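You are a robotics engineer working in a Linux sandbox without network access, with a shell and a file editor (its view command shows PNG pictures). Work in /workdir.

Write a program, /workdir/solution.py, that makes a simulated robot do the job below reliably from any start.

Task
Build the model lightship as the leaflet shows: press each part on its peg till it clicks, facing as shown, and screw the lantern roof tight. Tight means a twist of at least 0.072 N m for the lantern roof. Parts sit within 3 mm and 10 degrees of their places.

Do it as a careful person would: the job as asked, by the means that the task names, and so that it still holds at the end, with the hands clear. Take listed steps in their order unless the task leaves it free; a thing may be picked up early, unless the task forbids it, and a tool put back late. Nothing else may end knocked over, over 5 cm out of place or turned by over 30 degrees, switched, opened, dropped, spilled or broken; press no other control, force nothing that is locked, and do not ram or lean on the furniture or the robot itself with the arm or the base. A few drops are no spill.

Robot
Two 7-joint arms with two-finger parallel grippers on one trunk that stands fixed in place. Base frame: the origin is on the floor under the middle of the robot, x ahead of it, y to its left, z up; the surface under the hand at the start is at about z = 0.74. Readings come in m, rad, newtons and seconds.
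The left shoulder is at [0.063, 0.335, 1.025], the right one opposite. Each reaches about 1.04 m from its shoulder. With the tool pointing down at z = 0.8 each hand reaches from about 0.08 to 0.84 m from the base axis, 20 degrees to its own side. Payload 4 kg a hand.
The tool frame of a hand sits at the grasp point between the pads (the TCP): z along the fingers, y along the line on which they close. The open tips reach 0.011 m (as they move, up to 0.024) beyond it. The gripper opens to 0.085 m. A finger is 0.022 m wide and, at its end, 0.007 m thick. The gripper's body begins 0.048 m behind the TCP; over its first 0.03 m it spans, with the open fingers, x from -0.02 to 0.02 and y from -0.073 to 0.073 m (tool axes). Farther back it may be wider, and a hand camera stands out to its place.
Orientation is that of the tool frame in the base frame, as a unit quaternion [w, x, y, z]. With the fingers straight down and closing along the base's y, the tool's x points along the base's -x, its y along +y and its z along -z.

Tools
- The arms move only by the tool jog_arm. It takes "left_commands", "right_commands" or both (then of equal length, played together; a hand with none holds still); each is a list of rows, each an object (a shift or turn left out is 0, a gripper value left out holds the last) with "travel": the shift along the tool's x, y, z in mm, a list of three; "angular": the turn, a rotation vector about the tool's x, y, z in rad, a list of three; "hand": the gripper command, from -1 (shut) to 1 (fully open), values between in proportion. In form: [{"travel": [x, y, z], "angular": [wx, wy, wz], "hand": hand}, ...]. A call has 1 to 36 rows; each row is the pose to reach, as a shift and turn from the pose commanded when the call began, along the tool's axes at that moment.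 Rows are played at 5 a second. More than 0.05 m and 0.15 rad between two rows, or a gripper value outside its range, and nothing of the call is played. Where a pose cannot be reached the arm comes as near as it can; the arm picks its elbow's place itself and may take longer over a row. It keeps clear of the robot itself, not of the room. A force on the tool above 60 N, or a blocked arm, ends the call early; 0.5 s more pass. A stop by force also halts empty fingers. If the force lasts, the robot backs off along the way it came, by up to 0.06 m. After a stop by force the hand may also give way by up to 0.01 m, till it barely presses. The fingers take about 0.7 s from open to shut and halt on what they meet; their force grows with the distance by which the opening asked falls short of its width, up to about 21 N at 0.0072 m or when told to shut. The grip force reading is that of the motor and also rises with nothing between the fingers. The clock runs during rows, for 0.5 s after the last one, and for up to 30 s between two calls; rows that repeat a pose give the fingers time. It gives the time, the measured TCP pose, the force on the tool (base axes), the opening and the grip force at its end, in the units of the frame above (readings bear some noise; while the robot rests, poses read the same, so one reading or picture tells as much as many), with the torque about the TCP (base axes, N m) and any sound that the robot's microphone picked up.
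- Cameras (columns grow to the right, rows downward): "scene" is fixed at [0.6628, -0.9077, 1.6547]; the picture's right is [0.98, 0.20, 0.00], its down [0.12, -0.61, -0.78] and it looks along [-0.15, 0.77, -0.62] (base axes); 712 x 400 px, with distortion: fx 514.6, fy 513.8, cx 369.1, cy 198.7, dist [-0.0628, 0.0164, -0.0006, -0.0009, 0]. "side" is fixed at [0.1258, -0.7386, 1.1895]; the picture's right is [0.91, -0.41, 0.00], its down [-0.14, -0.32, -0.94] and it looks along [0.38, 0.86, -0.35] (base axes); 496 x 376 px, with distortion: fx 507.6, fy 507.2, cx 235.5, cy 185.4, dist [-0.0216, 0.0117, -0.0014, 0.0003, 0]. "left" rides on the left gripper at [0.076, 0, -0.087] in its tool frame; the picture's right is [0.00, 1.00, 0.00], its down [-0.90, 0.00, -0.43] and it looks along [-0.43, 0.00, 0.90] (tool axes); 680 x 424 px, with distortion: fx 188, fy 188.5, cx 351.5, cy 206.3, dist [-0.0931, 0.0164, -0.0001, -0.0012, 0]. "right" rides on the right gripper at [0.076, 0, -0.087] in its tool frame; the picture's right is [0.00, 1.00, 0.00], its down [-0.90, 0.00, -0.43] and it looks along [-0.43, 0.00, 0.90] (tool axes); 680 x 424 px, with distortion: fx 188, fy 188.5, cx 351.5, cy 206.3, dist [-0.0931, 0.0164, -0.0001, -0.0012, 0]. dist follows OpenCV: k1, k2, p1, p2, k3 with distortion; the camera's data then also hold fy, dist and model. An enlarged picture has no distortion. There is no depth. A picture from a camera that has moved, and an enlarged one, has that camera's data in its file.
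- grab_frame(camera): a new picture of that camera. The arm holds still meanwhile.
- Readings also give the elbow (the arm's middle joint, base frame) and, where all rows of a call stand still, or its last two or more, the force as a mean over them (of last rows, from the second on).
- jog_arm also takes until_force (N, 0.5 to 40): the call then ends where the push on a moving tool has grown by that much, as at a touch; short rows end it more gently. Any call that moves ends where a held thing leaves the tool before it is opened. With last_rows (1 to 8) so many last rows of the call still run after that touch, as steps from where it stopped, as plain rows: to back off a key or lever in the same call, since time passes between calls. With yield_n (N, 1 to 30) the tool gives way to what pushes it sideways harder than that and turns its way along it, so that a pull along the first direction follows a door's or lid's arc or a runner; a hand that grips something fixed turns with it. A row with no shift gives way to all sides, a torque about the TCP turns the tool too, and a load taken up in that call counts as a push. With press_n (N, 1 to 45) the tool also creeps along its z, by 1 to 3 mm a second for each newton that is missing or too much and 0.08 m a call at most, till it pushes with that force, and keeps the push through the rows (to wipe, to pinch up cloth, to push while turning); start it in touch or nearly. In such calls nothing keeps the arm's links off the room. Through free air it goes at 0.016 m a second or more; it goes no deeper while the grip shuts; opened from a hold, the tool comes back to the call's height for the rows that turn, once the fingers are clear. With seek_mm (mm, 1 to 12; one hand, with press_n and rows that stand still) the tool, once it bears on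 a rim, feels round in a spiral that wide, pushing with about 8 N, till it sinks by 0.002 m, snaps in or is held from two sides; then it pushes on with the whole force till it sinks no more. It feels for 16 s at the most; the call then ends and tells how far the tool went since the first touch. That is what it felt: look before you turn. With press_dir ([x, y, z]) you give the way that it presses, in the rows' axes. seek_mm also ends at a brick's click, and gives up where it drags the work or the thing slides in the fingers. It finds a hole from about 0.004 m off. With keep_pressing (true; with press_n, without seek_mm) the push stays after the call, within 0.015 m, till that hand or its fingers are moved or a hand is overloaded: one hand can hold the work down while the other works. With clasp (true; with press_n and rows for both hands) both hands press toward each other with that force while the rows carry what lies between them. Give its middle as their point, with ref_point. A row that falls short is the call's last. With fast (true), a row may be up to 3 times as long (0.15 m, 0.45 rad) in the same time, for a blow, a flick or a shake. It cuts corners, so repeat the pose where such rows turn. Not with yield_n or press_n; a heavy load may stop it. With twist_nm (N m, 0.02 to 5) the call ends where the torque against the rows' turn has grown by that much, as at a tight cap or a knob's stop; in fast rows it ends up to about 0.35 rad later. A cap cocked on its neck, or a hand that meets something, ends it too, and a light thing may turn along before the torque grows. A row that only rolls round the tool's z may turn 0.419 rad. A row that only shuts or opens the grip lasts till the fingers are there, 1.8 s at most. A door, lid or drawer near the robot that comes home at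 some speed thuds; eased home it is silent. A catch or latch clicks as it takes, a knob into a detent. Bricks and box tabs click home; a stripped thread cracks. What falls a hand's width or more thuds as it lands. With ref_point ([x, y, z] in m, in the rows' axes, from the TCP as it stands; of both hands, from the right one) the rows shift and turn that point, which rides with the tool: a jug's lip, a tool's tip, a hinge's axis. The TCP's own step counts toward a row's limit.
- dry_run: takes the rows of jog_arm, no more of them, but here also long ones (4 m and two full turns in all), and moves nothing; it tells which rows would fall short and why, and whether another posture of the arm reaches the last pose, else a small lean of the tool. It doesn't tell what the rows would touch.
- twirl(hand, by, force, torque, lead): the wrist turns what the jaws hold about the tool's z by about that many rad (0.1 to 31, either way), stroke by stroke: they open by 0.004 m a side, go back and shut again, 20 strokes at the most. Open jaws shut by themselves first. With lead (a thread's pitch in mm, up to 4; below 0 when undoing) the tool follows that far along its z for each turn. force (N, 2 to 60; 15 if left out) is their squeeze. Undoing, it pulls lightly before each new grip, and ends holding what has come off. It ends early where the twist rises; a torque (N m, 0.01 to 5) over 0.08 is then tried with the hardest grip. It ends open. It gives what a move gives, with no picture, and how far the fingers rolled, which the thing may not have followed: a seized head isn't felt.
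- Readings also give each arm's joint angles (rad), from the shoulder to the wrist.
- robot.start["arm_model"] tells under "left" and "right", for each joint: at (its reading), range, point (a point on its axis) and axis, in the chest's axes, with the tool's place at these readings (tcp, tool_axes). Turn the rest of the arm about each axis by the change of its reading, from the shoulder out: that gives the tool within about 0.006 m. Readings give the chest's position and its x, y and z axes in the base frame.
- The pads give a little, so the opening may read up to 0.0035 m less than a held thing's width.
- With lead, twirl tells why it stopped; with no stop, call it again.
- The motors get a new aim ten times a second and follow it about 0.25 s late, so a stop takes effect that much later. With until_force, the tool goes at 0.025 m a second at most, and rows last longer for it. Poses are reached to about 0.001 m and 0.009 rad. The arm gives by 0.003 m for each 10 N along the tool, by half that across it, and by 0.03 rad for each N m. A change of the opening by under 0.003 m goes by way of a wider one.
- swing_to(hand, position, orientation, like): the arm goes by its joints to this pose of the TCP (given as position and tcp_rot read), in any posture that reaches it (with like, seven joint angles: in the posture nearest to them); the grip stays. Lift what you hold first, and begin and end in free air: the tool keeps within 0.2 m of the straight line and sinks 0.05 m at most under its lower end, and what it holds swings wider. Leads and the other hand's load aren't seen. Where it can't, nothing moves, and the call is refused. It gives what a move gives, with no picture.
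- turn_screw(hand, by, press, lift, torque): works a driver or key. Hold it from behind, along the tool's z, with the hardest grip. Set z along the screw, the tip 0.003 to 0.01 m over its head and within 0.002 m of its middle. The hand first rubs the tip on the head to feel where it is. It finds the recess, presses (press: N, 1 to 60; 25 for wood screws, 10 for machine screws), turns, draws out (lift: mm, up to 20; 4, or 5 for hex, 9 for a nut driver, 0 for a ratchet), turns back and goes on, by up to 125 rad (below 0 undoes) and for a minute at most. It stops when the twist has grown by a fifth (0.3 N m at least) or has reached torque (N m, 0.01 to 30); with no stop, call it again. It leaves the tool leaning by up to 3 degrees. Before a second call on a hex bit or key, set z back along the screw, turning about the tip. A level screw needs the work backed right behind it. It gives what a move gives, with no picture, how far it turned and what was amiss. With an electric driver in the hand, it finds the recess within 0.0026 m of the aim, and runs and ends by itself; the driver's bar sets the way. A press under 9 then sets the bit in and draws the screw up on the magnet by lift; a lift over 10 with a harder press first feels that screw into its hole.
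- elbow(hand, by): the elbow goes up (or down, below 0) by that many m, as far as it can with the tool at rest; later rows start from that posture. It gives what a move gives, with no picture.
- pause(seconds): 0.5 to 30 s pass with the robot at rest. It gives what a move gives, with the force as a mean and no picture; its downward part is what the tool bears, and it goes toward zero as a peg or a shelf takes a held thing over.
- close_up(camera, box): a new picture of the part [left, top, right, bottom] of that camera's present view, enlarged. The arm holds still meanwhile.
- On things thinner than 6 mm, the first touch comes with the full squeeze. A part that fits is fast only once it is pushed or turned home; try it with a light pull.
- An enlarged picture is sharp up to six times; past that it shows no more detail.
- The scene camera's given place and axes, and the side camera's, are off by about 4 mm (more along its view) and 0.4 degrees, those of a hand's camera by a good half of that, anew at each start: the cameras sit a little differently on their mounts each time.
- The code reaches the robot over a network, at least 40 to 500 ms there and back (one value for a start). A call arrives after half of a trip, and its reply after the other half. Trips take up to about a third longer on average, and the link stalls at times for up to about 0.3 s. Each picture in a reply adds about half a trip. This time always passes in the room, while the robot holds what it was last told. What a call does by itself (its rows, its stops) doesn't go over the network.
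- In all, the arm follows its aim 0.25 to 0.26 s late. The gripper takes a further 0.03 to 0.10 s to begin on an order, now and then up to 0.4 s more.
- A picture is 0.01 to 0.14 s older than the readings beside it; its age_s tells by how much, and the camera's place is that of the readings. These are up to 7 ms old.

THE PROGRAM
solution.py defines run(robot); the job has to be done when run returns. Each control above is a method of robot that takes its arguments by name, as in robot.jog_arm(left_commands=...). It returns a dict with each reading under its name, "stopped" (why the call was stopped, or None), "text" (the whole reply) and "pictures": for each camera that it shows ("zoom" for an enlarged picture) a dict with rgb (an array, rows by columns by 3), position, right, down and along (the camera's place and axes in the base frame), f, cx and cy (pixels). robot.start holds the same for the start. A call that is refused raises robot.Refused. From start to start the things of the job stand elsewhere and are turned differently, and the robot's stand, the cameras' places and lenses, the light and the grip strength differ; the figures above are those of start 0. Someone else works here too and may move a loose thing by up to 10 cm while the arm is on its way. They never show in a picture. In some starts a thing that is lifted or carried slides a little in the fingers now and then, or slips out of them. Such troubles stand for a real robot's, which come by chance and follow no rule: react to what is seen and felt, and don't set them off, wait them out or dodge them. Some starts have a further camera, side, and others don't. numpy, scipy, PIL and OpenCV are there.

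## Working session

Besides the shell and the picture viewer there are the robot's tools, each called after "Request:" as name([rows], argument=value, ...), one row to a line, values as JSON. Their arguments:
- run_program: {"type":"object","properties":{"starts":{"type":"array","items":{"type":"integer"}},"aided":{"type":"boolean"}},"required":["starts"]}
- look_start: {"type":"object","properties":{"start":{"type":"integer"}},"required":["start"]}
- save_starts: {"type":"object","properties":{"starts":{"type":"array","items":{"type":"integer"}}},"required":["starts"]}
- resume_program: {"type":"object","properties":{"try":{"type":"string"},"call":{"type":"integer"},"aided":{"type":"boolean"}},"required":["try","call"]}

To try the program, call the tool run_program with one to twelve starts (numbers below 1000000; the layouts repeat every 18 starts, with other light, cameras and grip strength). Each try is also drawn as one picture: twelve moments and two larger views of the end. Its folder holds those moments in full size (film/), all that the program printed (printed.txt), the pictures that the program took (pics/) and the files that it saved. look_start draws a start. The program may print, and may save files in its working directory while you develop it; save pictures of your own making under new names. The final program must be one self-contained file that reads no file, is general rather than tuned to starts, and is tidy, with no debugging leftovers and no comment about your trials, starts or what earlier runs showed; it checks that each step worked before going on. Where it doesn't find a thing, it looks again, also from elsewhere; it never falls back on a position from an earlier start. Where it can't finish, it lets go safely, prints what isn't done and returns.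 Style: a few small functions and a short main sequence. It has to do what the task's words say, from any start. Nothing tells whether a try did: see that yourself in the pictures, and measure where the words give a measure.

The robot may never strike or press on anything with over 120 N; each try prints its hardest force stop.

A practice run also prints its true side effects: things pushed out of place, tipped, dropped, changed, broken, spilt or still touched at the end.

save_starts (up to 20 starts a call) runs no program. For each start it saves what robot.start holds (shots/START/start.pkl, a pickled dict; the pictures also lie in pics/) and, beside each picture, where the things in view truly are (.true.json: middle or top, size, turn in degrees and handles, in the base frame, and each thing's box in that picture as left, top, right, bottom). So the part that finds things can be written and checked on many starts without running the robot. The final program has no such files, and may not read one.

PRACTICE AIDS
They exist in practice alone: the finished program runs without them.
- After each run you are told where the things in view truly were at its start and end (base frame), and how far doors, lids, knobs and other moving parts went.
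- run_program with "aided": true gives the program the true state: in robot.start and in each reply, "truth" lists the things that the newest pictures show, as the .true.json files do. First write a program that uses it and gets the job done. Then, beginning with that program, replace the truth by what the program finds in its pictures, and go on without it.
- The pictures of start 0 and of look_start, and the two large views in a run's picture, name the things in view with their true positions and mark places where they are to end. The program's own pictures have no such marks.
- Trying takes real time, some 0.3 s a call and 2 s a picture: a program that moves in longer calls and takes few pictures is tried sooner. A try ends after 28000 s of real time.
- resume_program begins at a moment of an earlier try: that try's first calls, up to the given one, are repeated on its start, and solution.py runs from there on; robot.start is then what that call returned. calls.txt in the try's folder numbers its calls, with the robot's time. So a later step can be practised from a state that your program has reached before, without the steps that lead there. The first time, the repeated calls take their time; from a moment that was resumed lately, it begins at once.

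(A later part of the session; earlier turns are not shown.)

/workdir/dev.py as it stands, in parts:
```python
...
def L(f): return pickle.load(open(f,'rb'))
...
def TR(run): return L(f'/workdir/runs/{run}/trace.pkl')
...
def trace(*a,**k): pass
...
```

Request:
run_program(starts=[32,33], aided=true)

```text
start 32: the program ran to its end; ended at 1504 s after 587 calls; force stops 0; side effects: none; picture: runs/027_start32/film.png
truly, at the start (base frame, m): lightship hull middle [0.507, 0.128, 0.771], turned -90.0 degrees; railed gallery middle [0.389, 0.051, 0.746], turned -92.0 degrees; beacon lens middle [0.297, 0.187, 0.749], turned 43.0 degrees; lantern sleeve middle [0.351, -0.1, 0.753], turned -163.0 degrees; deckhouse middle [0.576, 0.416, 0.755], turned -135.0 degrees; windlass middle [0.394, 0.418, 0.75], turned 174.0 degrees; lifeboat middle [0.29, 0.333, 0.747], turned 53.0 degrees; lifeboat middle [0.454, 0.446, 0.747], turned 23.0 degrees; ventilator middle [0.356, -0.025, 0.757], turned 148.0 degrees; ventilator middle [0.226, 0.354, 0.757], turned 51.0 degrees; wheelhouse middle [0.265, 0.049, 0.751], turned -55.0 degrees; ship funnel middle [0.346, 0.351, 0.761], turned -178.0 degrees; fog horn middle [0.367, 0.128, 0.757], turned 147.0 degrees; light tower middle [0.374, 0.244, 0.793], turned 83.0 degrees; lantern roof middle [0.327, -0.196, 0.752], turned 11.0 degrees; mast middle [0.443, -0.14, 0.8], turned -90.0 degrees
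truly, at the end (base frame, m): lightship hull middle [0.507, 0.128, 0.771], turned -90.0 degrees; railed gallery middle [0.388, 0.05, 0.746], turned -93.0 degrees; beacon lens middle [0.297, 0.187, 0.749], turned 43.0 degrees; lantern sleeve middle [0.351, -0.1, 0.753], turned -163.0 degrees; deckhouse middle [0.507, 0.183, 0.805], turned -89.0 degrees; windlass middle [0.394, 0.418, 0.75], turned 174.0 degrees; lifeboat middle [0.527, 0.256, 0.798], turned 90.0 degrees; lifeboat middle [0.404, 0.275, 0.747], turned -72.0 degrees; ventilator middle [0.356, -0.025, 0.757], turned 148.0 degrees; ventilator middle [0.226, 0.354, 0.757], turned 51.0 degrees; wheelhouse middle [0.507, 0.157, 0.823], turned -90.0 degrees; ship funnel middle [0.507, 0.187, 0.833], turned 34.0 degrees; fog horn middle [0.506, 0.217, 0.83], turned -90.0 degrees; light tower middle [0.374, 0.244, 0.793], turned 83.0 degrees; lantern roof middle [0.327, -0.196, 0.752], turned 11.0 degrees; mast middle [0.443, -0.14, 0.8], turned -90.0 degrees
.8 wall 0.574 missing [] fallen [] t 1218.5 real 1869
== 4 wheelhouse call 478 t 1218.5 real 1871 left final cost 3.7 tilt 0.0 w [34.0 41.0] head -74.9 -89.8 at [400.7 95.5]
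   pre 9.6 d [-0.3 0.2] -0.0 vs true [0.4 -0.3 -0.0] 0.1
   grip [33.7] off [0.2 -0.6 0.2] F [-0.1, 0.1, 0.0]
   load d [0.2 -0.6 -0.0] [-0.0 0.2 -2.2] like 0.70 open [33.7] vs true [-0.1 -0.6 -0.0] -0.1
   load d [0.2 0.1 0.0] [-0.0 0.4 3.1] like 0.65 open [33.7] vs true [0.1 -0.5 -0.1] 0.2
   ship d [0.2 -1.4] like 0.63 peg [-0.0 -0.1 0.0] sup 0.55
   above (0, 0) [0.4 0.2 8.7] F [0.4, -0.3, -0.5]  
   push 6 [0.1 0.2 2.7] F [0.9, -0.4, 0.1] free 
   after like 0.83 dz [0.0] 0.83 vs true [-0.2 0.9 -1.0] 0.1
   tap 8 left tilt 0.1 [-0.3 0.8 -9.7] F [0.5, -0.6, 0.3] snap
== 5 lifeboat call 507 t 1317.4 real 1969 left final cost 0.5 tilt 0.0 w [15.6 29.6] head 23.9 -89.9 at [453.4 445.0]
   pre 9.4 5.2(way 1) 3.8(way 2) 3.4(way 0) d [1.3 0.5] -0.2 vs true [0.7 -0.5 0.5] 0.8
   grip [14.9] off [-0.2 0.1 -0.4] F [0.6, 0.7, 0.8]
   load d [0.6 -0.1 -0.0] [-0.0 0.0 -4.0] like 0.54 open [14.9] vs true [1.3 -0.3 -0.5] 0.5
DROP at [481.7 383.8 126.2]
   ! 520 jog_arm  {'heard': 'thud'}
the lifeboat slipped out of the fingers
   located 0.60
   TRUE [('[290.0 333.0 747.0]', 0), ('[404.0 275.0 747.0]', 146)]
   finds 0.76 lifeboat [290.2 332.8 740.0] 0.49 lifeboat [404.9 275.6 740.0] 0.46 ('lifeboat', 0) [289.3 333.2 740.0] 0.45 ('lifeboat', 2) [404.1 275.1 740.0]
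   finds 0.23 lantern sleeve [352.0 -100.9 740.0] 0.13 ('lantern sleeve', 0) [351.4 -99.6 740.0]
   scene ship [506.8 128.0] -89.8 wall 0.574 missing [] fallen [] t 1419.5 real 2165
== 5 lifeboat call 562 t 1419.5 real 2176 left final cost 5.0 tilt 16.0 w [15.6 29.6] head 52.2 90.2 at [290.2 332.8]
   pre 9.0 4.9(way 1) 3.7(way 2) 3.0(way 0) d [0.4 0.6] 0.7 vs true [0.6 0.4 0.5] -0.1
   grip [15.3] off [0.1 -0.4 0.6] F [0.3, -0.3, 1.4]
   load d [0.8 -1.0 -0.0] [-0.0 -0.0 1.5] like 0.60 open [15.3] vs true [0.9 0.5 -0.5] -0.0
   load d [-0.3 -0.3 -0.0] [0.0 0.0 7.5] like 0.51 open [15.3] vs true [-0.1 0.4 -0.2] 0.8
   ship d [0.5 -0.7] like 0.64 peg [-0.0 -0.2 0.0] sup 0.34
   above (0, 0) [-0.2 -0.2 6.0] F [-0.6, -0.2, -0.4]  
   push 6 [0.8 0.1 1.1] F [-0.2, 3.2, 1.4] free 
   push 10 [1.0 -0.2 0.1] F [0.1, 4.0, 0.3]  snap
   after like 0.81 dz [-1.1] 0.90 vs true [-0.4 -0.1 -0.5] 0.0
halted
calls 587 t 1503.0 real 2257 cpu 870 {'jog_arm': 1013, 'close_up': 265, 'pause': 66, 'twirl': 0, 'swing_to': 35, 'elbow': 7} max elbow y 0.5309

start 33: the program ran to its end; ended at 521 s after 292 calls; force stops 0; side effects: none; picture: runs/027_start33/film.png
truly, at the start (base frame, m): lightship hull middle [0.557, 0.115, 0.771], turned -91.0 degrees; railed gallery middle [0.393, -0.108, 0.746], turned -84.0 degrees; beacon lens middle [0.374, 0.182, 0.749], turned -117.0 degrees; lantern sleeve middle [0.321, -0.094, 0.753], turned 51.0 degrees; deckhouse middle [0.705, 0.419, 0.755], turned 116.0 degrees; windlass middle [0.338, 0.348, 0.75], turned 66.0 degrees; lifeboat middle [0.409, 0.246, 0.747], turned 67.0 degrees; lifeboat middle [0.601, 0.419, 0.747], turned -150.0 degrees; ventilator middle [0.459, 0.044, 0.757], turned -178.0 degrees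; ventilator middle [0.452, 0.002, 0.757], turned -23.0 degrees; wheelhouse middle [0.301, 0.155, 0.751], turned 146.0 degrees; ship funnel middle [0.439, 0.194, 0.761], turned -177.0 degrees; fog horn middle [0.453, 0.348, 0.757], turned -35.0 degrees; light tower middle [0.358, 0.419, 0.793], turned -108.0 degrees; lantern roof middle [0.399, -0.045, 0.752], turned -81.0 degrees; mast middle [0.493, -0.19, 0.8], turned -90.0 degrees
truly, at the end (base frame, m): lightship hull middle [0.557, 0.115, 0.771], turned -91.0 degrees; railed gallery middle [0.48, 0.022, 0.755], turned -56.0 degrees; beacon lens middle [0.374, 0.182, 0.749], turned -117.0 degrees; lantern sleeve middle [0.321, -0.094, 0.753], turned 51.0 degrees; deckhouse middle [0.705, 0.419, 0.755], turned 116.0 degrees; windlass middle [0.338, 0.348, 0.75], turned 66.0 degrees; lifeboat middle [0.409, 0.246, 0.747], turned 67.0 degrees; lifeboat middle [0.601, 0.419, 0.747], turned -150.0 degrees; ventilator middle [0.459, 0.044, 0.757], turned -176.0 degrees; ventilator middle [0.445, 0.015, 0.747], turned -36.0 degrees; wheelhouse middle [0.301, 0.155, 0.751], turned 146.0 degrees; ship funnel middle [0.439, 0.194, 0.761], turned -177.0 degrees; fog horn middle [0.453, 0.348, 0.757], turned -35.0 degrees; light tower middle [0.557, 0.09, 0.844], turned -152.0 degrees; lantern roof middle [0.399, -0.045, 0.752], turned -81.0 degrees; mast middle [0.478, -0.07, 0.753], turned 134.0 degrees
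 left final cost 0.8 tilt 0.0 w [46.0 60.0] head -60.0 -30.8 at [392.5 -108.4]
   pre 11.9 7.8(way 0) d [-0.4 1.6] -0.0 vs true [-1.0 1.3 -0.4]
   grip [45.2] off [-0.1 -0.3 0.0] F [0.0, -0.4, -0.1]
   load d [-0.1 -1.1 0.0] [-0.0 0.5 0.0] like 0.49 open [45.2] vs true [-2.0 0.8 -0.4]
DROP at [492.0 29.6 182.6]
   ! 214 jog_arm  {'heard': 'thud'}
the railed gallery slipped out of the fingers
   located 0.49
   TRUE [('[480.0 22.0 755.0]', 24)]
   finds 0.42 ('railed gallery', 0) [478.7 22.0 740.0] 0.39 railed gallery [478.6 21.9 740.0] 0.17 ('railed gallery', 0) [484.1 20.7 753.8] 0.14 railed gallery [484.3 20.6 753.8]
   finds 0.46 ventilator [458.7 43.1 740.0] 0.28 ('ventilator', 4) [443.5 15.9 740.0] 0.23 ('ventilator', 0) [443.0 15.6 740.0] 0.22 ('ventilator', 2) [445.4 16.6 740.0]
   finds 0.34 windlass [336.1 350.6 740.0] 0.19 ('windlass', 0) [337.6 353.1 740.0] 0.13 ('windlass', 1) [339.8 348.0 740.0]
   finds 0.23 lantern sleeve [319.6 -93.9 740.0] 0.12 ('lantern sleeve', 0) [319.4 -92.7 740.0]
   scene ship [555.7 114.4] -90.2 wall 0.526 missing ['mast'] fallen [(('railed gallery', 0), '[478.7 22.0 740.0]'), (('ventilator', 4), '[443.5 15.9 740.0]')] t 451.4 real 909
== 2 railed gallery call 256 t 451.4 real 1064
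no railed gallery is in sight and in reach
   located 0.49
   TRUE [('[480.0 22.0 755.0]', 24)]
   finds 0.41 ('railed gallery', 0) [478.9 21.7 740.0] 0.38 railed gallery [479.0 21.7 740.0] 0.13 ('railed gallery', 0) [483.4 18.3 753.8] 0.09 railed gallery [485.1 20.3 753.8]
   finds 0.47 ventilator [458.7 43.0 740.0] 0.28 ('ventilator', 4) [443.6 15.8 740.0] 0.24 ('ventilator', 0) [443.5 14.9 740.0] 0.22 ('ventilator', 1) [444.7 15.6 740.0]
   finds 0.32 windlass [336.4 351.3 740.0] 0.17 ('windlass', 0) [336.3 350.3 740.0] 0.13 ('windlass', 1) [340.9 350.3 740.0]
   finds 0.24 lantern sleeve [319.9 -94.0 740.0] 0.14 ('lantern sleeve', 0) [320.5 -94.9 740.0]
   scene ship [555.8 114.5] -90.2 wall 0.526 missing ['mast'] fallen [(('railed gallery', 0), '[478.9 21.7 740.0]'), (('ventilator', 4), '[443.6 15.8 740.0]')] t 520.9 real 1249
== 2 railed gallery call 292 t 520.9 real 1389
no railed gallery is in sight and in reach
LOST railed gallery
not mounted: beacon lens, lantern sleeve, lantern roof, windlass, deckhouse, ventilator, ventilator, lifeboat, lifeboat, fog horn, funnel, wheelhouse, buoy, mast
calls 292 t 520.9 real 1389 cpu 830 {'jog_arm': 363, 'close_up': 151, 'pause': 16, 'twirl': 0, 'swing_to': 26, 'elbow': 0} max elbow y 0.3661
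```

```bash
cd /workdir; for s in 32 33; do echo "######## $s"; grep -v "^   \(swing\|ship\|above (0, 0)\|push 6 .*free $\|push 10 .*snap$\|located\|tap 8 .*snap$\|plumb\|load\|finds .*sleeve\)" runs/027_start$s/printed.txt | cut -c1-210 | head -$((s==32?85:32)); done
```

```text
######## 32
ORDER [14, -1, 6, 7, 8, 4]
   ! 2 swing_to stopped (left hand): the arm was blocked (upper arm on something outside); the commanded pose is now the measured one {'the left upper arm leant on something, up to 46 N': '', 'stopped (left han
   scene ship [506.7 128.0] -89.8 wall 0.574 missing [] fallen [] t 73.2 real 150
== 0 buoy call 43 t 73.2 real 151 right final cost 0.7 tilt 0.0 w [18.0 32.0] head 45.0 30.2 at [287.3 -97.0]
   pre 5.6 d [-0.3 -0.8] 0.0
   grip [18.0] off [-0.7 0.5 -0.8] F [0.3, -0.2, 0.7]
DROP at [357.2 -75.5 125.7]
   ! 54 jog_arm  {'heard': 'thud'}
the buoy slipped out of the fingers
   TRUE []
   finds 0.46 ('buoy', 0) [421.2 45.5 740.0] 0.19 buoy [423.1 48.9 740.0]
   scene ship [506.7 128.1] -89.8 wall 0.574 missing [] fallen [(('buoy', 0), '[421.2 45.5 740.0]')] t 187.5 real 347
== 0 buoy call 96 t 187.5 real 403 right RELAY cost 41.0 tilt 0.0 w [38.1 52.1] head 4.2 120.0 at [421.2 45.5]
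   pre 5.3(way 0) d [-0.1 -0.5] -0.7
   grip [33.0] off [-0.5 0.7 0.3] F [-0.3, -0.3, 0.7]
   down None [0.0 -0.8 -0.1] F [-0.1, 1.0, 1.0]  thud
== 0 buoy call 116 t 264.8 real 472 left RELAY cost 12.3 tilt 40.0 w [17.9 31.9] head -0.0 -150.0 at [270.7 -49.7]
   pre 5.7(way 0) 2.2(way 0) 1.8 1.6 d [-2.0 -0.3] -4.6
   grip [17.8] off [-0.6 0.3 0.1] F [-0.1, 0.4, 0.2]
   ! 135 elbow  {'left hand out of reach, approached as far as the arm can': 'row 1'}
   down None [0.2 0.4 -1.1] F [0.7, 0.6, 0.7]  
== 0 buoy call 142 t 328.8 real 543 right final cost 0.4 tilt 0.0 w [18.0 32.0] head 60.0 30.2 at [277.5 -46.2]
   pre 4.8 2.5(way 0) d [5.5 2.7] -0.0
== 0 buoy call 151 t 349.7 real 564 right final cost 0.4 tilt 0.0 w [18.0 32.0] head 60.0 30.2 at [283.0 -43.4]
   pre 4.6 2.7(way 0) d [-0.2 0.2] -0.0
   grip [17.9] off [-0.1 -0.7 0.3] F [0.0, 0.5, 0.6]
   after like 0.42 dz [1.3] 0.49
== 1 deckhouse call 176 t 402.1 real 632 left final cost 0.9 tilt 0.0 w [40.0 54.0] head 45.1 90.0 at [575.9 415.7]
   pre 11.9 d [0.4 -1.1] -0.4 vs true [0.2 -1.4 -0.1] -0.3
   grip [39.9] off [0.6 -0.4 0.1] F [0.4, -0.5, -0.1]
   after like 0.59 dz [1.9] 0.73 vs true [-0.2 0.7 -0.1] -1.0
== 2 fog horn call 203 t 480.6 real 732 left final cost 4.8 tilt 8.0 w [18.5 32.5] head -122.7 -0.0 at [364.7 130.0]
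   pre 8.1 2.4 2.3(way 0) 2.2(way 5) d [0.6 -0.1] 0.5 vs true [0.7 0.4 0.2] 0.7
   grip [18.1] off [0.4 0.3 -0.3] F [0.6, 0.0, -0.2]
DROP at [459.6 183.8 125.7]
the fog horn slipped out of the fingers
   TRUE [('[342.0 74.0 747.0]', 90)]
   finds 0.43 ('fog horn', 0) [341.0 73.3 740.0] 0.29 ('fog horn', 5) [341.7 71.1 740.0] 0.25 ('fog horn', 3) [341.4 70.3 740.0] 0.25 ('fog horn', 2) [341.4 71.0 740.0]
   scene ship [506.7 128.1] -89.8 wall 0.574 missing [] fallen [(('fog horn', 0), '[341.0 73.3 740.0]')] t 601.8 real 998
== 2 fog horn call 260 t 601.8 real 1018 left RELAY cost 18.2 tilt 0.0 w [21.6 35.6] head 9.2 -150.0 at [341.0 73.3]
   pre 7.1(way 0) 3.3(way 3) 3.2(way 1) 3.1(way 5) d [-1.0 -0.1] 0.1 vs true [-0.9 -0.0 1.7] -89.7 TILT 90
   grip [19.6] off [0.4 0.0 0.1] F [-0.2, 0.0, -0.1]
   ! 273 elbow  {'left hand out of reach, approached as far as the arm can': 'row 1'}
   down None [0.3 -0.2 -0.0] F [0.2, -0.7, -0.4]  snap
== 2 fog horn call 280 t 705.4 real 1127 left RELAY cost 12.8 tilt 40.0 w [21.6 35.6] head 30.0 -165.0 at [269.6 -50.0]
   pre 7.1(way 0) 2.9(way 4) 2.5(way 1) 2.5(way 3) d [-0.1 -0.4] -0.6 vs true [-0.2 -0.5 1.7] -90.6 TILT 90
   grip [19.5] off [-0.7 -0.3 0.8] F [0.1, 0.4, -0.4]
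   ! 296 elbow  {'left hand out of reach, approached as far as the arm can': 'row 1'}
   down None [-0.0 -0.1 -2.3] F [0.5, -1.0, -0.2]  snap
== 2 fog horn call 304 t 794.7 real 1238 left final cost 4.7 tilt 8.0 w [18.5 32.5] head -75.0 0.2 at [276.8 -48.1]
   pre 7.4 2.8(way 3) 2.7(way 4) 2.2(way 6) d [0.4 -1.7] 77.4 vs true [0.1 -0.1 0.2] -0.6
== 2 fog horn call 310 t 807.3 real 1280 left final cost 4.7 tilt 8.0 w [18.5 32.5] head 2.4 0.2 at [277.2 -49.8]
   pre 6.4 2.4 2.0(way 0) 1.9(way 3) d [-0.6 -0.4] 0.7 vs true [-0.6 -0.4 0.2] 0.1
   grip [18.2] off [0.1 0.4 0.0] F [-0.1, 0.0, 0.4]
   after like 0.33 dz [2.4] 0.68 vs true [0.3 -0.4 -1.8] 0.0
== 3 funnel call 340 t 922.0 real 1402 left final cost 1.5 tilt 0.0 w [19.0 33.0] head 0.0 -90.0 at [345.5 351.3]
   pre 12.5 5.1(way 1) 2.6(way 0) d [-0.5 -0.5] 0.0 vs true [-1.0 -0.2 0.1]
   grip [19.2] off [0.4 -0.2 -0.2] F [-0.2, -0.2, 0.7]
DROP at [402.4 292.2 125.7]
   ! 352 jog_arm  {'heard': 'thud'}
the funnel slipped out of the fingers
   TRUE [('[399.0 296.0 761.0]', 0)]
   finds 0.47 funnel [398.6 296.1 740.0] 0.29 ('funnel', 1) [398.5 296.1 740.0]
   scene ship [506.7 128.1] -89.8 wall 0.574 missing [] fallen [] t 1019.1 real 1569
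== 3 funnel call 394 t 1019.1 real 1570 left final cost 0.8 tilt 0.0 w [19.0 33.0] head 30.0 -89.8 at [398.6 296.1]
   pre 11.3 4.9(way 1) 2.7(way 0) d [-0.3 -0.7] -0.0 vs true [-0.6 -0.6 0.1]
   grip [18.6] off [-0.2 0.1 -0.6] F [-0.7, -0.3, -0.1]
   after like 0.60 dz [0.1] 0.64 vs true [-0.5 1.1 -0.9]
== 4 wheelhouse call 423 t 1113.0 real 1659 left final cost 0.7 tilt 0.0 w [34.0 48.0] head -54.9 -90.1 at [264.5 49.7]
   pre 11.4 d [0.0 -0.7] 0.2 vs true [-0.5 0.0 -0.0] 0.3
   grip [33.7] off [-0.2 0.6 0.0] F [0.1, -0.8, 1.0]
DROP at [425.8 121.6 126.2]
   ! 435 jog_arm  {'heard': 'thud'}
the wheelhouse slipped out of the fingers
   TRUE [('[400.0 96.0 751.0]', 0)]
   scene ship [506.7 128.1] -89.8 wall 0.574 missing [] fallen [] t 1218.5 real 1869
== 4 wheelhouse call 478 t 1218.5 real 1871 left final cost 3.7 tilt 0.0 w [34.0 41.0] head -74.9 -89.8 at [400.7 95.5]
   pre 9.6 d [-0.3 0.2] -0.0 vs true [0.4 -0.3 -0.0] 0.1
   grip [33.7] off [0.2 -0.6 0.2] F [-0.1, 0.1, 0.0]
   after like 0.83 dz [0.0] 0.83 vs true [-0.2 0.9 -1.0] 0.1
== 5 lifeboat call 507 t 1317.4 real 1969 left final cost 0.5 tilt 0.0 w [15.6 29.6] head 23.9 -89.9 at [453.4 445.0]
   pre 9.4 5.2(way 1) 3.8(way 2) 3.4(way 0) d [1.3 0.5] -0.2 vs true [0.7 -0.5 0.5] 0.8
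   grip [14.9] off [-0.2 0.1 -0.4] F [0.6, 0.7, 0.8]
DROP at [481.7 383.8 126.2]
   ! 520 jog_arm  {'heard': 'thud'}
######## 33
ORDER [15, 9, 10, 11, 12, 13]
   scene ship [555.4 114.5] -90.2 wall 0.526 missing [] fallen [] t 55.8 real 138
== 0 mast call 42 t 55.8 real 139 left final cost 2.9 tilt 0.0 w [12.0 26.0] head -45.0 -0.2 at [492.4 -190.8]
   pre 8.1 d [-1.3 1.9] 0.0 vs true [-1.8 1.1 -0.1]
   grip [11.3] off [-0.5 0.6 -0.4] F [-0.5, 0.5, 0.6]
DROP at [520.9 25.9 125.7]
the mast slipped out of the fingers
   TRUE [('[478.0 -70.0 753.0]', 102)]
   finds 0.45 ventilator [458.9 43.3 740.0] 0.29 ('ventilator', 4) [443.4 16.3 740.0] 0.25 ('ventilator', 0) [443.1 15.7 740.0] 0.23 ('ventilator', 1) [444.7 15.9 740.0]
   finds 0.33 windlass [336.2 350.9 740.0] 0.16 ('windlass', 0) [336.2 350.6 740.0] 0.11 ('windlass', 1) [340.0 347.3 740.0]
   scene ship [555.7 114.8] -90.2 wall 0.526 missing ['mast'] fallen [(('ventilator', 4), '[443.4 16.3 740.0]')] t 151.9 real 353
== 0 mast call 96 t 151.9 real 354 left final cost 2.9 tilt 8.0 w [12.0 26.0] head -45.0 -0.2 at [556.5 -190.5]
   pre 6.1 2.2(way 0) d [-1.2 1.5] 0.0 vs true [77.3 -119.0 46.8] TILT 102
   grip [11.1] off [-0.9 0.3 -1.0] F [0.4, 0.4, 0.2]
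   after like 0.31 dz [-1.3] 0.33 vs true [78.4 353.0 90.9] TILT 102
== 1 light tower call 122 t 225.0 real 419 left final cost 0.4 tilt 0.0 w [24.5 38.5] head 15.0 -30.6 at [356.4 420.0]
   pre 10.7 d [-0.3 -2.6] -0.0 vs true [-1.9 -1.6 0.5]
   grip [24.7] off [0.2 0.2 -0.3] F [0.1, 0.0, 0.1]
DROP at [458.8 239.6 169.7]
   ! 134 jog_arm  {'heard': 'thud'}
the light tower slipped out of the fingers
   TRUE [('[449.0 257.0 793.0]', 0)]
   finds 0.47 ventilator [458.9 43.0 740.0] 0.30 ('ventilator', 4) [443.4 16.0 740.0] 0.25 ('ventilator', 0) [443.5 15.3 740.0] 0.23 ('ventilator', 2) [445.7 16.3 740.0]
   finds 0.33 windlass [336.3 350.7 740.0] 0.19 ('windlass', 0) [336.0 352.2 740.0] 0.13 ('windlass', 1) [340.0 348.0 740.0]
   scene ship [555.7 114.5] -90.2 wall 0.526 missing ['mast'] fallen [(('ventilator', 4), '[443.4 16.0 740.0]')] t 299.0 real 622
== 1 light tower call 176 t 299.0 real 622 left final cost 0.1 tilt 0.0 w [24.5 38.5] head -15.0 -30.2 at [446.2 257.1]
   pre 9.0 d [0.1 -0.6] -0.0 vs true [-2.7 -0.4 0.5]
   grip [25.1] off [0.1 0.8 -1.1] F [-0.1, -0.9, 0.6]
   after like 0.49 dz [1.6] 0.52 vs true [-1.6 -0.1 -0.5]
== 2 railed gallery call 200 t 374.3 real 709 left final cost 0.8 tilt 0.0 w [46.0 60.0] head -60.0 -30.8 at [392.5 -108.4]
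   pre 11.9 7.8(way 0) d [-0.4 1.6] -0.0 vs true [-1.0 1.3 -0.4]
   grip [45.2] off [-0.1 -0.3 0.0] F [0.0, -0.4, -0.1]
```

View /workdir/runs/027_start33/film.png

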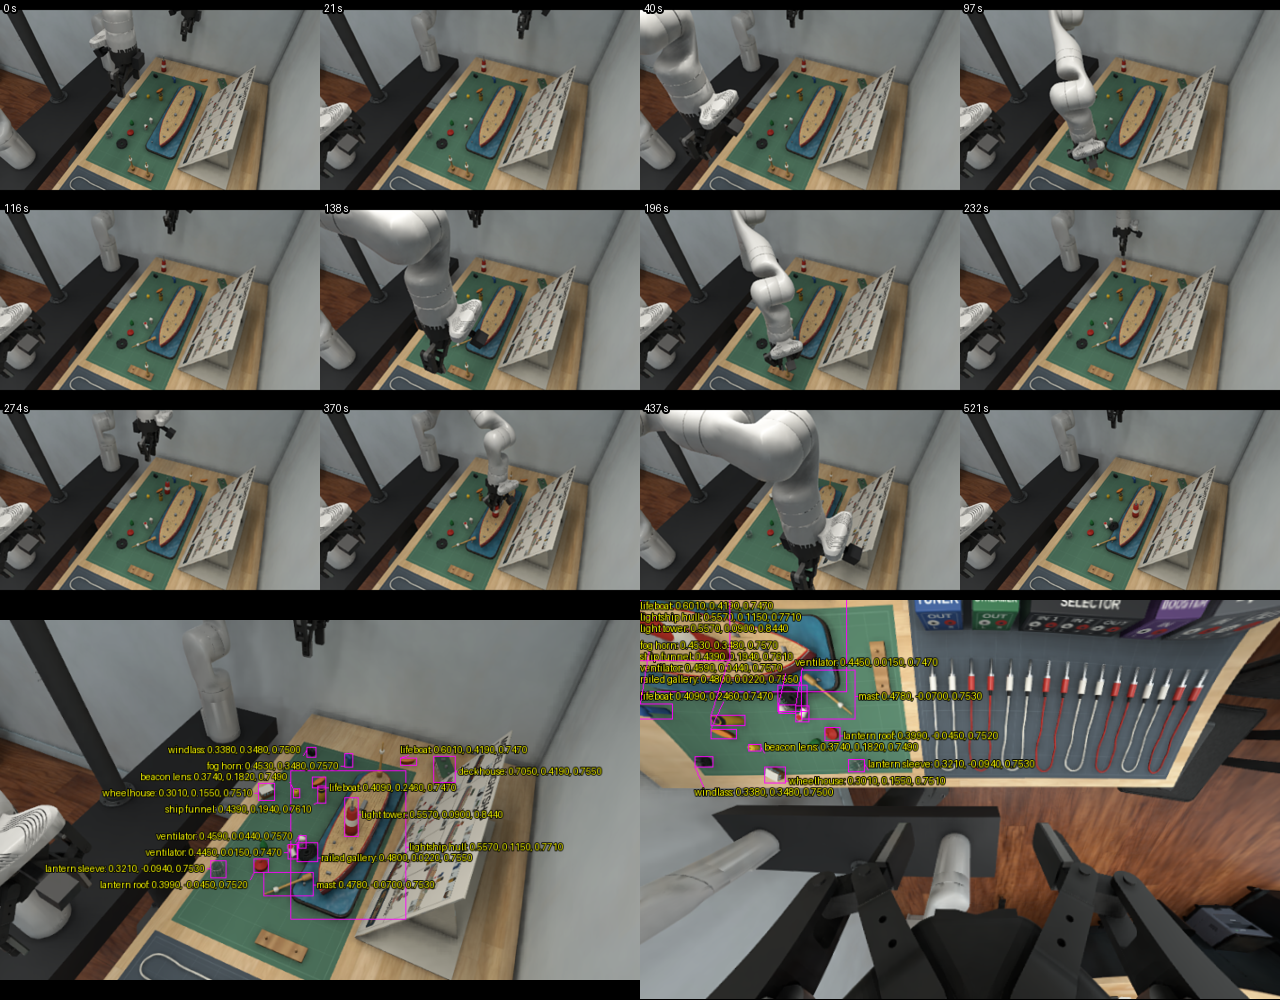

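```bash
cd /workdir && export OMP_NUM_THREADS=1 OPENBLAS_NUM_THREADS=1; sed -n 2p runs/027_start32/printed.txt | cut -c1-700; cat > tmp/u1.py <<'EOF'
exec(open('dev.py').read())
d=TR('027_start32')
s=d['start']; print({k:s[k] for k in s if k.startswith('left_') or k.startswith('chest')})
for n,a,r in d['calls'][:4]: print(n,{k:v for k,v in a.items() if 'comm' not in k},{k:r[k] for k in('t','left_position','left_joint angles','left_elbow','stopped')})
print(d['calls'][1][2]['text'][:900])
print(s['arm_model']['left']['range'])
for f in sorted(glob.glob('shots/*/start.pkl'),key=lambda f:int(f.split('/')[1])):
    s=L(f); print(f[6:9],s['left_position'],s['left_joint angles'],s['left_elbow'],'|',s['right_joint angles'],s['chest position'])
for f in sorted(glob.glob('runs/02[14567]*/trace.pkl')):
    d=L(f); s=d['start']; r=d['calls'][1][2]; print(f[5:16],s['left_position'],s['left_joint angles'],s['left_elbow'],'->',r['left_joint angles'],r['t']-d['calls'][0][2]['t'])
EOF
python tmp/u1.py; ls runs/027_start32/film | head -3
```

```text
   ! 2 swing_to stopped (left hand): the arm was blocked (upper arm on something outside); the commanded pose is now the measured one {'the left upper arm leant on something, up to 46 N': '', 'stopped (left hand)': 'the arm was blocked (upper arm on something outside); the commanded pose is now the measured one'}
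{'left_position': [0.4636, 0.2839, 1.0613], 'left_tcp_rot': [0.0, -0.001, 1.0, 0.0], 'left_wrist_force': [0.0, 0.8, -1.5], 'left_moment': [0.0, -0.02, 0.02], 'left_opening': 0.0851, 'left_finger_force': 0.1, 'left_joint angles': [2.353, -0.787, 1.396, 1.566, 0.78, 1.698, 2.239], 'left_elbow': [0.2736, 0.5309, 1.3249], 'chest position': [0.0001, 0.0001, 1.0247], 'chest axes': [[1.0, 0.0004, 0.0], [-0.0004, 1.0, 0.0], [0.0, 0.0, 1.0]]}
swing_to {'hand': 'right', 'position': [0.36, -0.38, 1.08], 'orientation': [6.123233995736766e-17, 1.0, 0.0, 0.0], 'like': [0.09999999999999999, 0.2, 0.0, 1.6, 0, 1.35, 0]} {'t': 7.7, 'left_position': [0.4636, 0.2839, 1.0614], 'left_joint angles': [2.351, -0.787, 1.395, 1.566, 0.78, 1.698, 2.239], 'left_elbow': [0.2736, 0.5309, 1.3249], 'stopped': None}
swing_to {'hand': 'left', 'position': [0.36, 0.33999999999999997, 1.08], 'orientation': [6.123233995736766e-17, 1.0, 0.0, 0.0], 'like': [0.2, 0.2, 0.2, 1.6, 0, 1.35, 0]} {'t': 10.6, 'left_position': [0.4527, 0.293, 1.0858], 'left_joint angles': [2.225, -0.672, 1.403, 1.569, 0.667, 1.628, 2.204], 'left_elbow': [0.2256, 0.5264, 1.3586], 'stopped': 'stopped (left hand): the arm was blocked (upper arm on something outside); the commanded pose is now the measured one'}
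jog_arm {} {'t': 15.8, 'left_position': [0.3074, 0.357, 1.0653], 'left_joint angles': [1.035, -0.304, 0.866, 1.95, 0.227, 1.384, 0.248], 'left_elbow': [0.0037, 0.4381, 1.4274], 'stopped': None}
jog_arm {} {'t': 17.7, 'left_position': [0.2805, 0.3701, 1.0591], 'left_joint angles': [0.833, -0.326, 0.721, 2.009, 0.218, 1.386, -0.18], 'left_elbow': [-0.0245, 0.4304, 1.4256], 'stopped': None}
t: 10.6
left_position: [0.4527, 0.293, 1.0858]
left_tcp_rot: [0.016, -0.076, 0.997, -0.017]
left_wrist_force: [0.4, 0.5, 0.2]
left_moment: [-0.03, 0.0, 0.04]
left_opening: 0.0851
left_finger_force: 0.0
left_joint angles: [2.225, -0.672, 1.403, 1.569, 0.667, 1.628, 2.204]
left_elbow: [0.2256, 0.5264, 1.3586]
right_position: [0.36, -0.3799, 1.08]
right_tcp_rot: [0.002, 1.0, 0.0, 0.001]
right_wrist_force: [0.1, 0.4, 0.2]
right_moment: [0.04, 0.0, 0.01]
right_opening: 0.0852
right_finger_force: 0.0
right_joint angles: [-0.016, -0.017, 0.148, 1.768, 0.005, 1.389, 0.162]
right_elbow: [0.0523, -0.3333, 1.4429]
the left upper arm leant on something, up to 46 N
chest position: [0.0001, 0.0002, 1.0247]
chest axes: [[1.0, 0.0, 0.0], [0.0, 1.0, -0.0001], [0.0, 0.0001, 1.0]]
hardest press of base, trunk or arm so far: 39 N
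stops so far: 1
stopped (left hand): the arm was blocked (upper arm on somethi
[[-3.05433, 3.05433], [-2.19911, 2.19911], [-3.05433, 3.05433], [0.03491, 2.53073], [-3.05433, 3.05433], [-2.04204, 2.04204], [-3.05433, 3.05433]]
0/s [0.4573, 0.4289, 1.0243] [0.529, 0.393, 1.105, 1.644, -0.36, 1.328, -2.508] [0.2072, 0.2535, 1.409] | [0.679, 0.307, -0.105, 1.48, 0.033, 1.354, 2.356] [-0.0, 0.0, 1.0249]
1/s [0.4344, 0.3264, 1.1009] [0.874, 0.211, 1.093, 1.548, -0.188, 1.494, -2.92] [0.1288, 0.2661, 1.4351] | [0.101, 0.389, -0.606, 1.438, 0.222, 1.382, 2.428] [-0.0, 0.0, 1.0248]
2/s [0.4719, 0.2698, 1.0926] [-0.513, 0.398, -0.997, 1.396, 0.333, 1.524, 2.679] [0.1922, 0.4144, 1.4128] | [-0.312, 0.525, -0.918, 1.47, 0.421, 1.353, 2.512] [-0.0, 0.0001, 1.0249]
3/s [0.4727, 0.2681, 1.0573] [-0.271, 0.316, -0.576, 1.497, 0.173, 1.379, 2.826] [0.1818, 0.3711, 1.4267] | [-0.127, 0.548, -0.796, 1.337, 0.387, 1.412, 2.487] [-0.0, -0.0001, 1.0249]
4/s [0.4309, 0.4555, 1.0656] [-0.009, 0.201, 0.4, 1.581, -0.08, 1.375, -2.724] [0.1471, 0.3361, 1.4346] | [0.407, 0.428, -0.272, 1.389, 0.113, 1.339, 2.461] [0.0002, 0.0, 1.0247]
5/s [0.4826, 0.3402, 1.0069] [0.759, 0.485, 1.189, 1.644, -0.463, 1.33, -2.639] [0.2137, 0.1978, 1.394] | [0.414, 0.408, -0.269, 1.274, 0.106, 1.473, 2.471] [-0.0001, 0.0, 1.0248]
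6/s [0.4787, 0.2569, 1.0167] [-0.326, 0.393, -0.712, 1.569, 0.264, 1.278, 2.717] [0.2096, 0.3865, 1.4163] | [0.023, 0.382, -0.681, 1.468, 0.243, 1.375, 2.426] [-0.0001, -0.0001, 1.0248]
7/s [0.5147, 0.358, 1.0185] [0.394, 0.419, 0.688, 1.499, -0.269, 1.321, -2.824] [0.2226, 0.2699, 1.4084] | [-0.187, 0.55, -0.831, 1.412, 0.407, 1.356, 2.485] [-0.0, 0.0001, 1.0248]
8/s [0.4689, 0.2746, 1.0479] [-0.215, 0.293, -0.464, 1.539, 0.133, 1.339, 2.878] [0.1727, 0.3596, 1.4265] | [0.195, 0.361, -0.48, 1.353, 0.166, 1.466, 2.477] [0.0001, 0.0, 1.0248]
9/s [0.5112, 0.3631, 1.0238] [0.518, 0.456, 0.916, 1.503, -0.365, 1.363, -2.719] [0.2285, 0.2451, 1.4004] | [0.199, 0.408, -0.518, 1.407, 0.202, 1.379, 2.421] [-0.0001, -0.0001, 1.0249]
10/ [0.4795, 0.4341, 1.0606] [0.169, 0.318, 0.583, 1.471, -0.176, 1.405, -2.723] [0.19, 0.3098, 1.4242] | [0.749, 0.363, -0.052, 1.518, 0.019, 1.26, 2.339] [0.0, -0.0, 1.0248]
11/ [0.4146, 0.1986, 1.0872] [0.024, 0.183, -0.4, 1.538, 0.072, 1.435, 2.712] [0.1341, 0.3365, 1.4383] | [0.003, 0.363, -0.663, 1.51, 0.225, 1.347, 2.457] [0.0001, -0.0001, 1.0248]
12/ [0.4372, 0.4497, 1.1008] [0.586, 0.349, 1.283, 1.487, -0.333, 1.553, -2.456] [0.1893, 0.256, 1.4196] | [0.819, 0.368, 0.014, 1.398, -0.005, 1.375, 2.337] [0.0001, -0.0001, 1.0247]
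13/ [0.5174, 0.3543, 1.0173] [0.543, 0.482, 0.939, 1.499, -0.393, 1.36, -2.717] [0.2328, 0.2344, 1.3978] | [0.759, 0.34, -0.023, 1.504, 0.009, 1.295, 2.358] [-0.0001, -0.0002, 1.0246]
14/ [0.5308, 0.312, 1.0064] [-0.532, 0.6, -0.981, 1.433, 0.499, 1.37, 2.677] [0.2551, 0.4562, 1.3747] | [0.407, 0.391, -0.262, 1.234, 0.099, 1.527, 2.487] [-0.0, -0.0, 1.0249]
15/ [0.46, 0.4265, 1.0726] [0.592, 0.396, 1.225, 1.52, -0.374, 1.487, -2.503] [0.2066, 0.2404, 1.4117] | [0.716, 0.337, -0.07, 1.532, 0.024, 1.274, 2.354] [0.0, -0.0002, 1.0248]
16/ [0.4964, 0.2213, 0.9997] [-0.225, 0.469, -0.712, 1.525, 0.314, 1.265, 2.613] [0.2399, 0.3792, 1.4013] | [-0.192, 0.304, -0.798, 1.543, 0.218, 1.386, 2.519] [0.0002, 0.0, 1.0247]
17/ [0.4307, 0.1606, 1.0627] [-0.084, 0.311, -0.698, 1.511, 0.201, 1.391, 2.515] [0.1831, 0.3468, 1.4257] | [-0.255, 0.267, -0.826, 1.513, 0.197, 1.447, 2.564] [0.0001, 0.0, 1.0248]
021_start41 [0.448, 0.3078, 1.08] [0.798, 0.243, 0.962, 1.564, -0.199, 1.438, -2.965] [0.1393, 0.2599, 1.4327] -> [0.024, -0.023, 0.063, 1.773, 0.0, 1.391, 0.038] 9.600000000000001
021_start42 [0.4777, 0.2589, 1.0619] [-0.133, 0.307, -0.415, 1.468, 0.124, 1.393, 2.855] [0.1797, 0.3522, 1.4273] -> [-0.08, -0.019, -0.047, 1.77, 0.003, 1.393, 0.035] 9.000000000000002
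024_start54 [0.4666, 0.4137, 1.0256] [0.244, 0.3, 0.604, 1.614, -0.176, 1.283, -2.752] [0.1866, 0.305, 1.4246] -> [0.161, -0.024, 0.197, 1.773, 0.002, 1.395, 0.038] 9.0
024_start56 [0.502, 0.2083, 1.0421] [-0.127, 0.435, -0.614, 1.398, 0.25, 1.386, 2.653] [0.2326, 0.357, 1.4088] -> [-0.14, -0.019, -0.103, 1.77, 0.002, 1.391, 0.035] 8.4
024_start58 [0.5262, 0.4448, 1.0495] [0.307, 0.515, 0.935, 1.34, -0.408, 1.485, -2.545] [0.2636, 0.2745, 1.3888] -> [0.22, -0.03, 0.253, 1.778, 0.003, 1.393, 0.03] 8.2
024_start61 [0.4882, 0.2388, 1.027] [-0.243, 0.401, -0.656, 1.506, 0.246, 1.316, 2.704] [0.2146, 0.375, 1.4135] -> [-0.129, -0.019, -0.091, 1.768, 0.0, 1.393, 0.038] 8.7
025_start62 [0.4969, 0.2201, 1.0162] [-0.178, 0.44, -0.641, 1.487, 0.267, 1.302, 2.655] [0.2312, 0.3682, 1.4049] -> [-0.161, -0.017, -0.124, 1.766, 0.002, 1.393, 0.038] 8.4
025_start63 [0.4033, 0.2209, 1.0951] [-0.03, 0.133, -0.387, 1.569, 0.051, 1.449, 2.78] [0.1136, 0.3381, 1.4414] -> [-0.127, -0.019, -0.087, 1.77, -0.002, 1.393, 0.042] 8.700000000000001
025_start64 [0.5195, 0.3633, 1.0917] [0.52, 0.454, 0.988, 1.297, -0.375, 1.58, -2.728] [0.2301, 0.2428, 1.3994] -> [0.26, -0.031, 0.291, 1.78, 0.005, 1.391, 0.028] 8.7
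025_start65 [0.4916, 0.2314, 1.0657] [-0.112, 0.363, -0.492, 1.395, 0.169, 1.426, 2.765] [0.2023, 0.3517, 1.4174] -> [-0.094, -0.021, -0.058, 1.772, 0.002, 1.391, 0.038] 8.6
026_start30 [0.4367, 0.45, 1.1008] [0.534, 0.307, 1.169, 1.487, -0.283, 1.532, -2.513] [0.1785, 0.2718, 1.425] -> [-0.003, -0.023, 0.037, 1.773, 0.0, 1.389, 0.038] 8.1
026_start31 [0.5057, 0.3706, 1.077] [0.497, 0.407, 0.915, 1.382, -0.319, 1.504, -2.744] [0.2145, 0.2543, 1.4084] -> [0.269, -0.031, 0.297, 1.78, 0.009, 1.391, 0.03] 8.899999999999999
027_start32 [0.4636, 0.2839, 1.0613] [2.353, -0.787, 1.396, 1.566, 0.78, 1.698, 2.239] [0.2736, 0.5309, 1.3249] -> [2.225, -0.672, 1.403, 1.569, 0.667, 1.628, 2.204] 2.8999999999999995
027_start33 [0.4822, 0.4254, 0.9964] [0.255, 0.38, 0.677, 1.625, -0.25, 1.225, -2.667] [0.2171, 0.2963, 1.4102] -> [0.166, -0.03, 0.197, 1.778, 0.005, 1.389, 0.031] 8.6
00_0s.png
01_41s.png
02_106s.png
```

View /workdir/runs/027_start32/film.png

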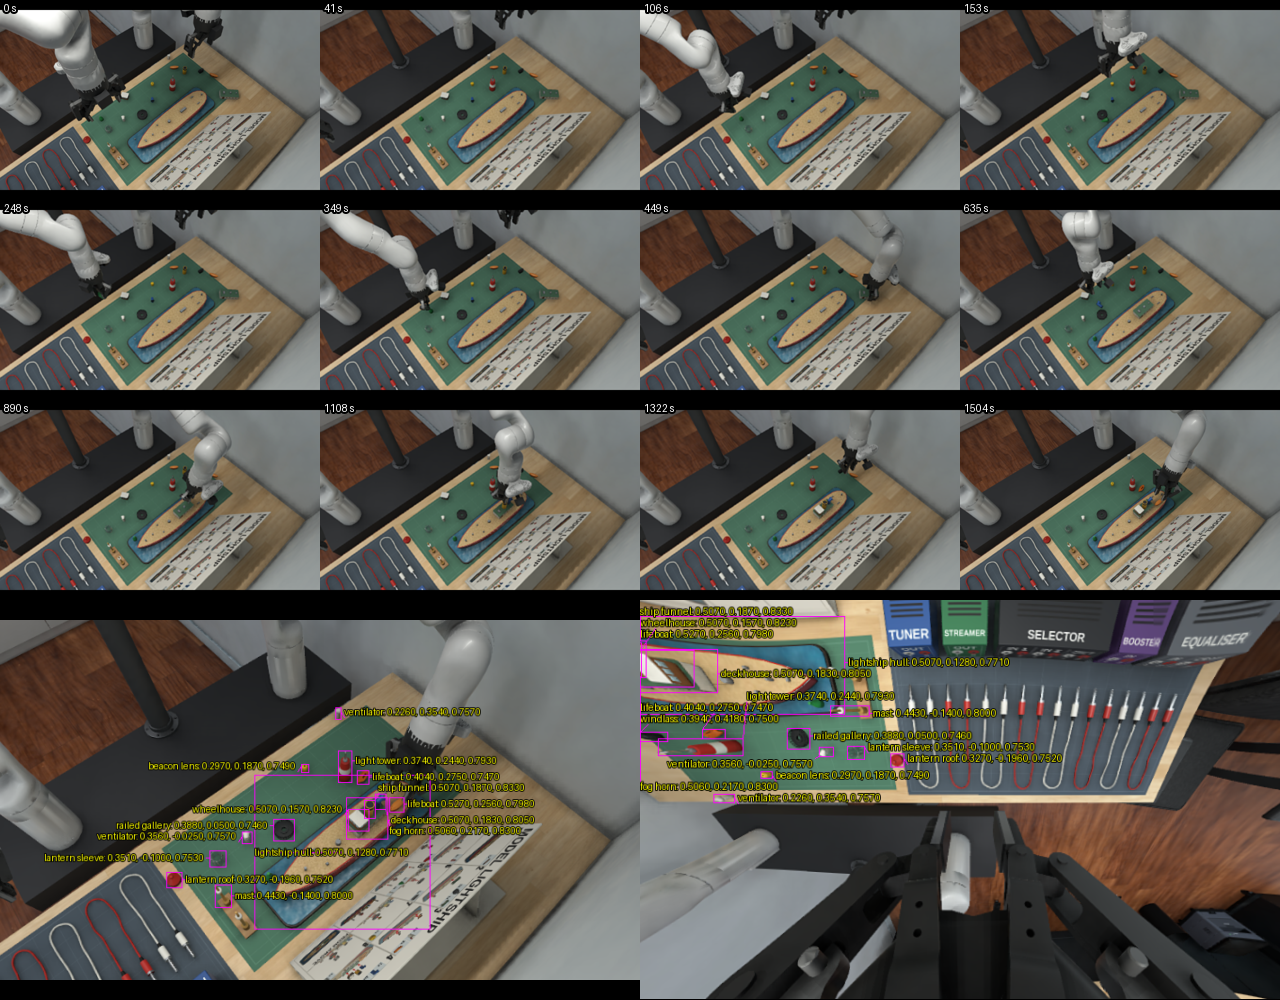

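```bash
cd /workdir; ls; wc -l src/*.py harness.py; cat cfg.json; cat mk.sh
```

```text
allfake.sh
ba.py
cfg.json
colours.py
dev.py
ed.py
exp1.py
exp2.py
exp3.py
fake.py
fit3.py
fit3b.py
fithull.py
fithull2.py
fitparts.py
harness.py
lay.py
lg.sh
lib0.py
mk.sh
mkfound.py
mont.py
pads.py
pfit.py
pics
runfake.py
runs
short.sh
shots
solution.py
src
src_old1
src_old2
src_old3
src_old4
start0
tground.py
tmp
tplan.py
tsearch.py
v
  176 src/a_geom.py
  174 src/b_models.py
  272 src/c_fit.py
  170 src/d_hand.py
  198 src/e_scene.py
  201 src/f_plan.py
  114 src/g_look.py
  212 src/h_work.py
   49 src/z_main.py
  107 harness.py
 1673 total
{"halt":2,"cap":2600,"lab":[[15,9,10,11,12,13],[14,-1,6,7,8,4]]}
cd /workdir; cat src/*.py harness.py > solution.py; echo "${1:-{\}}" > cfg.json; cat cfg.json; python -c "import solution"
```

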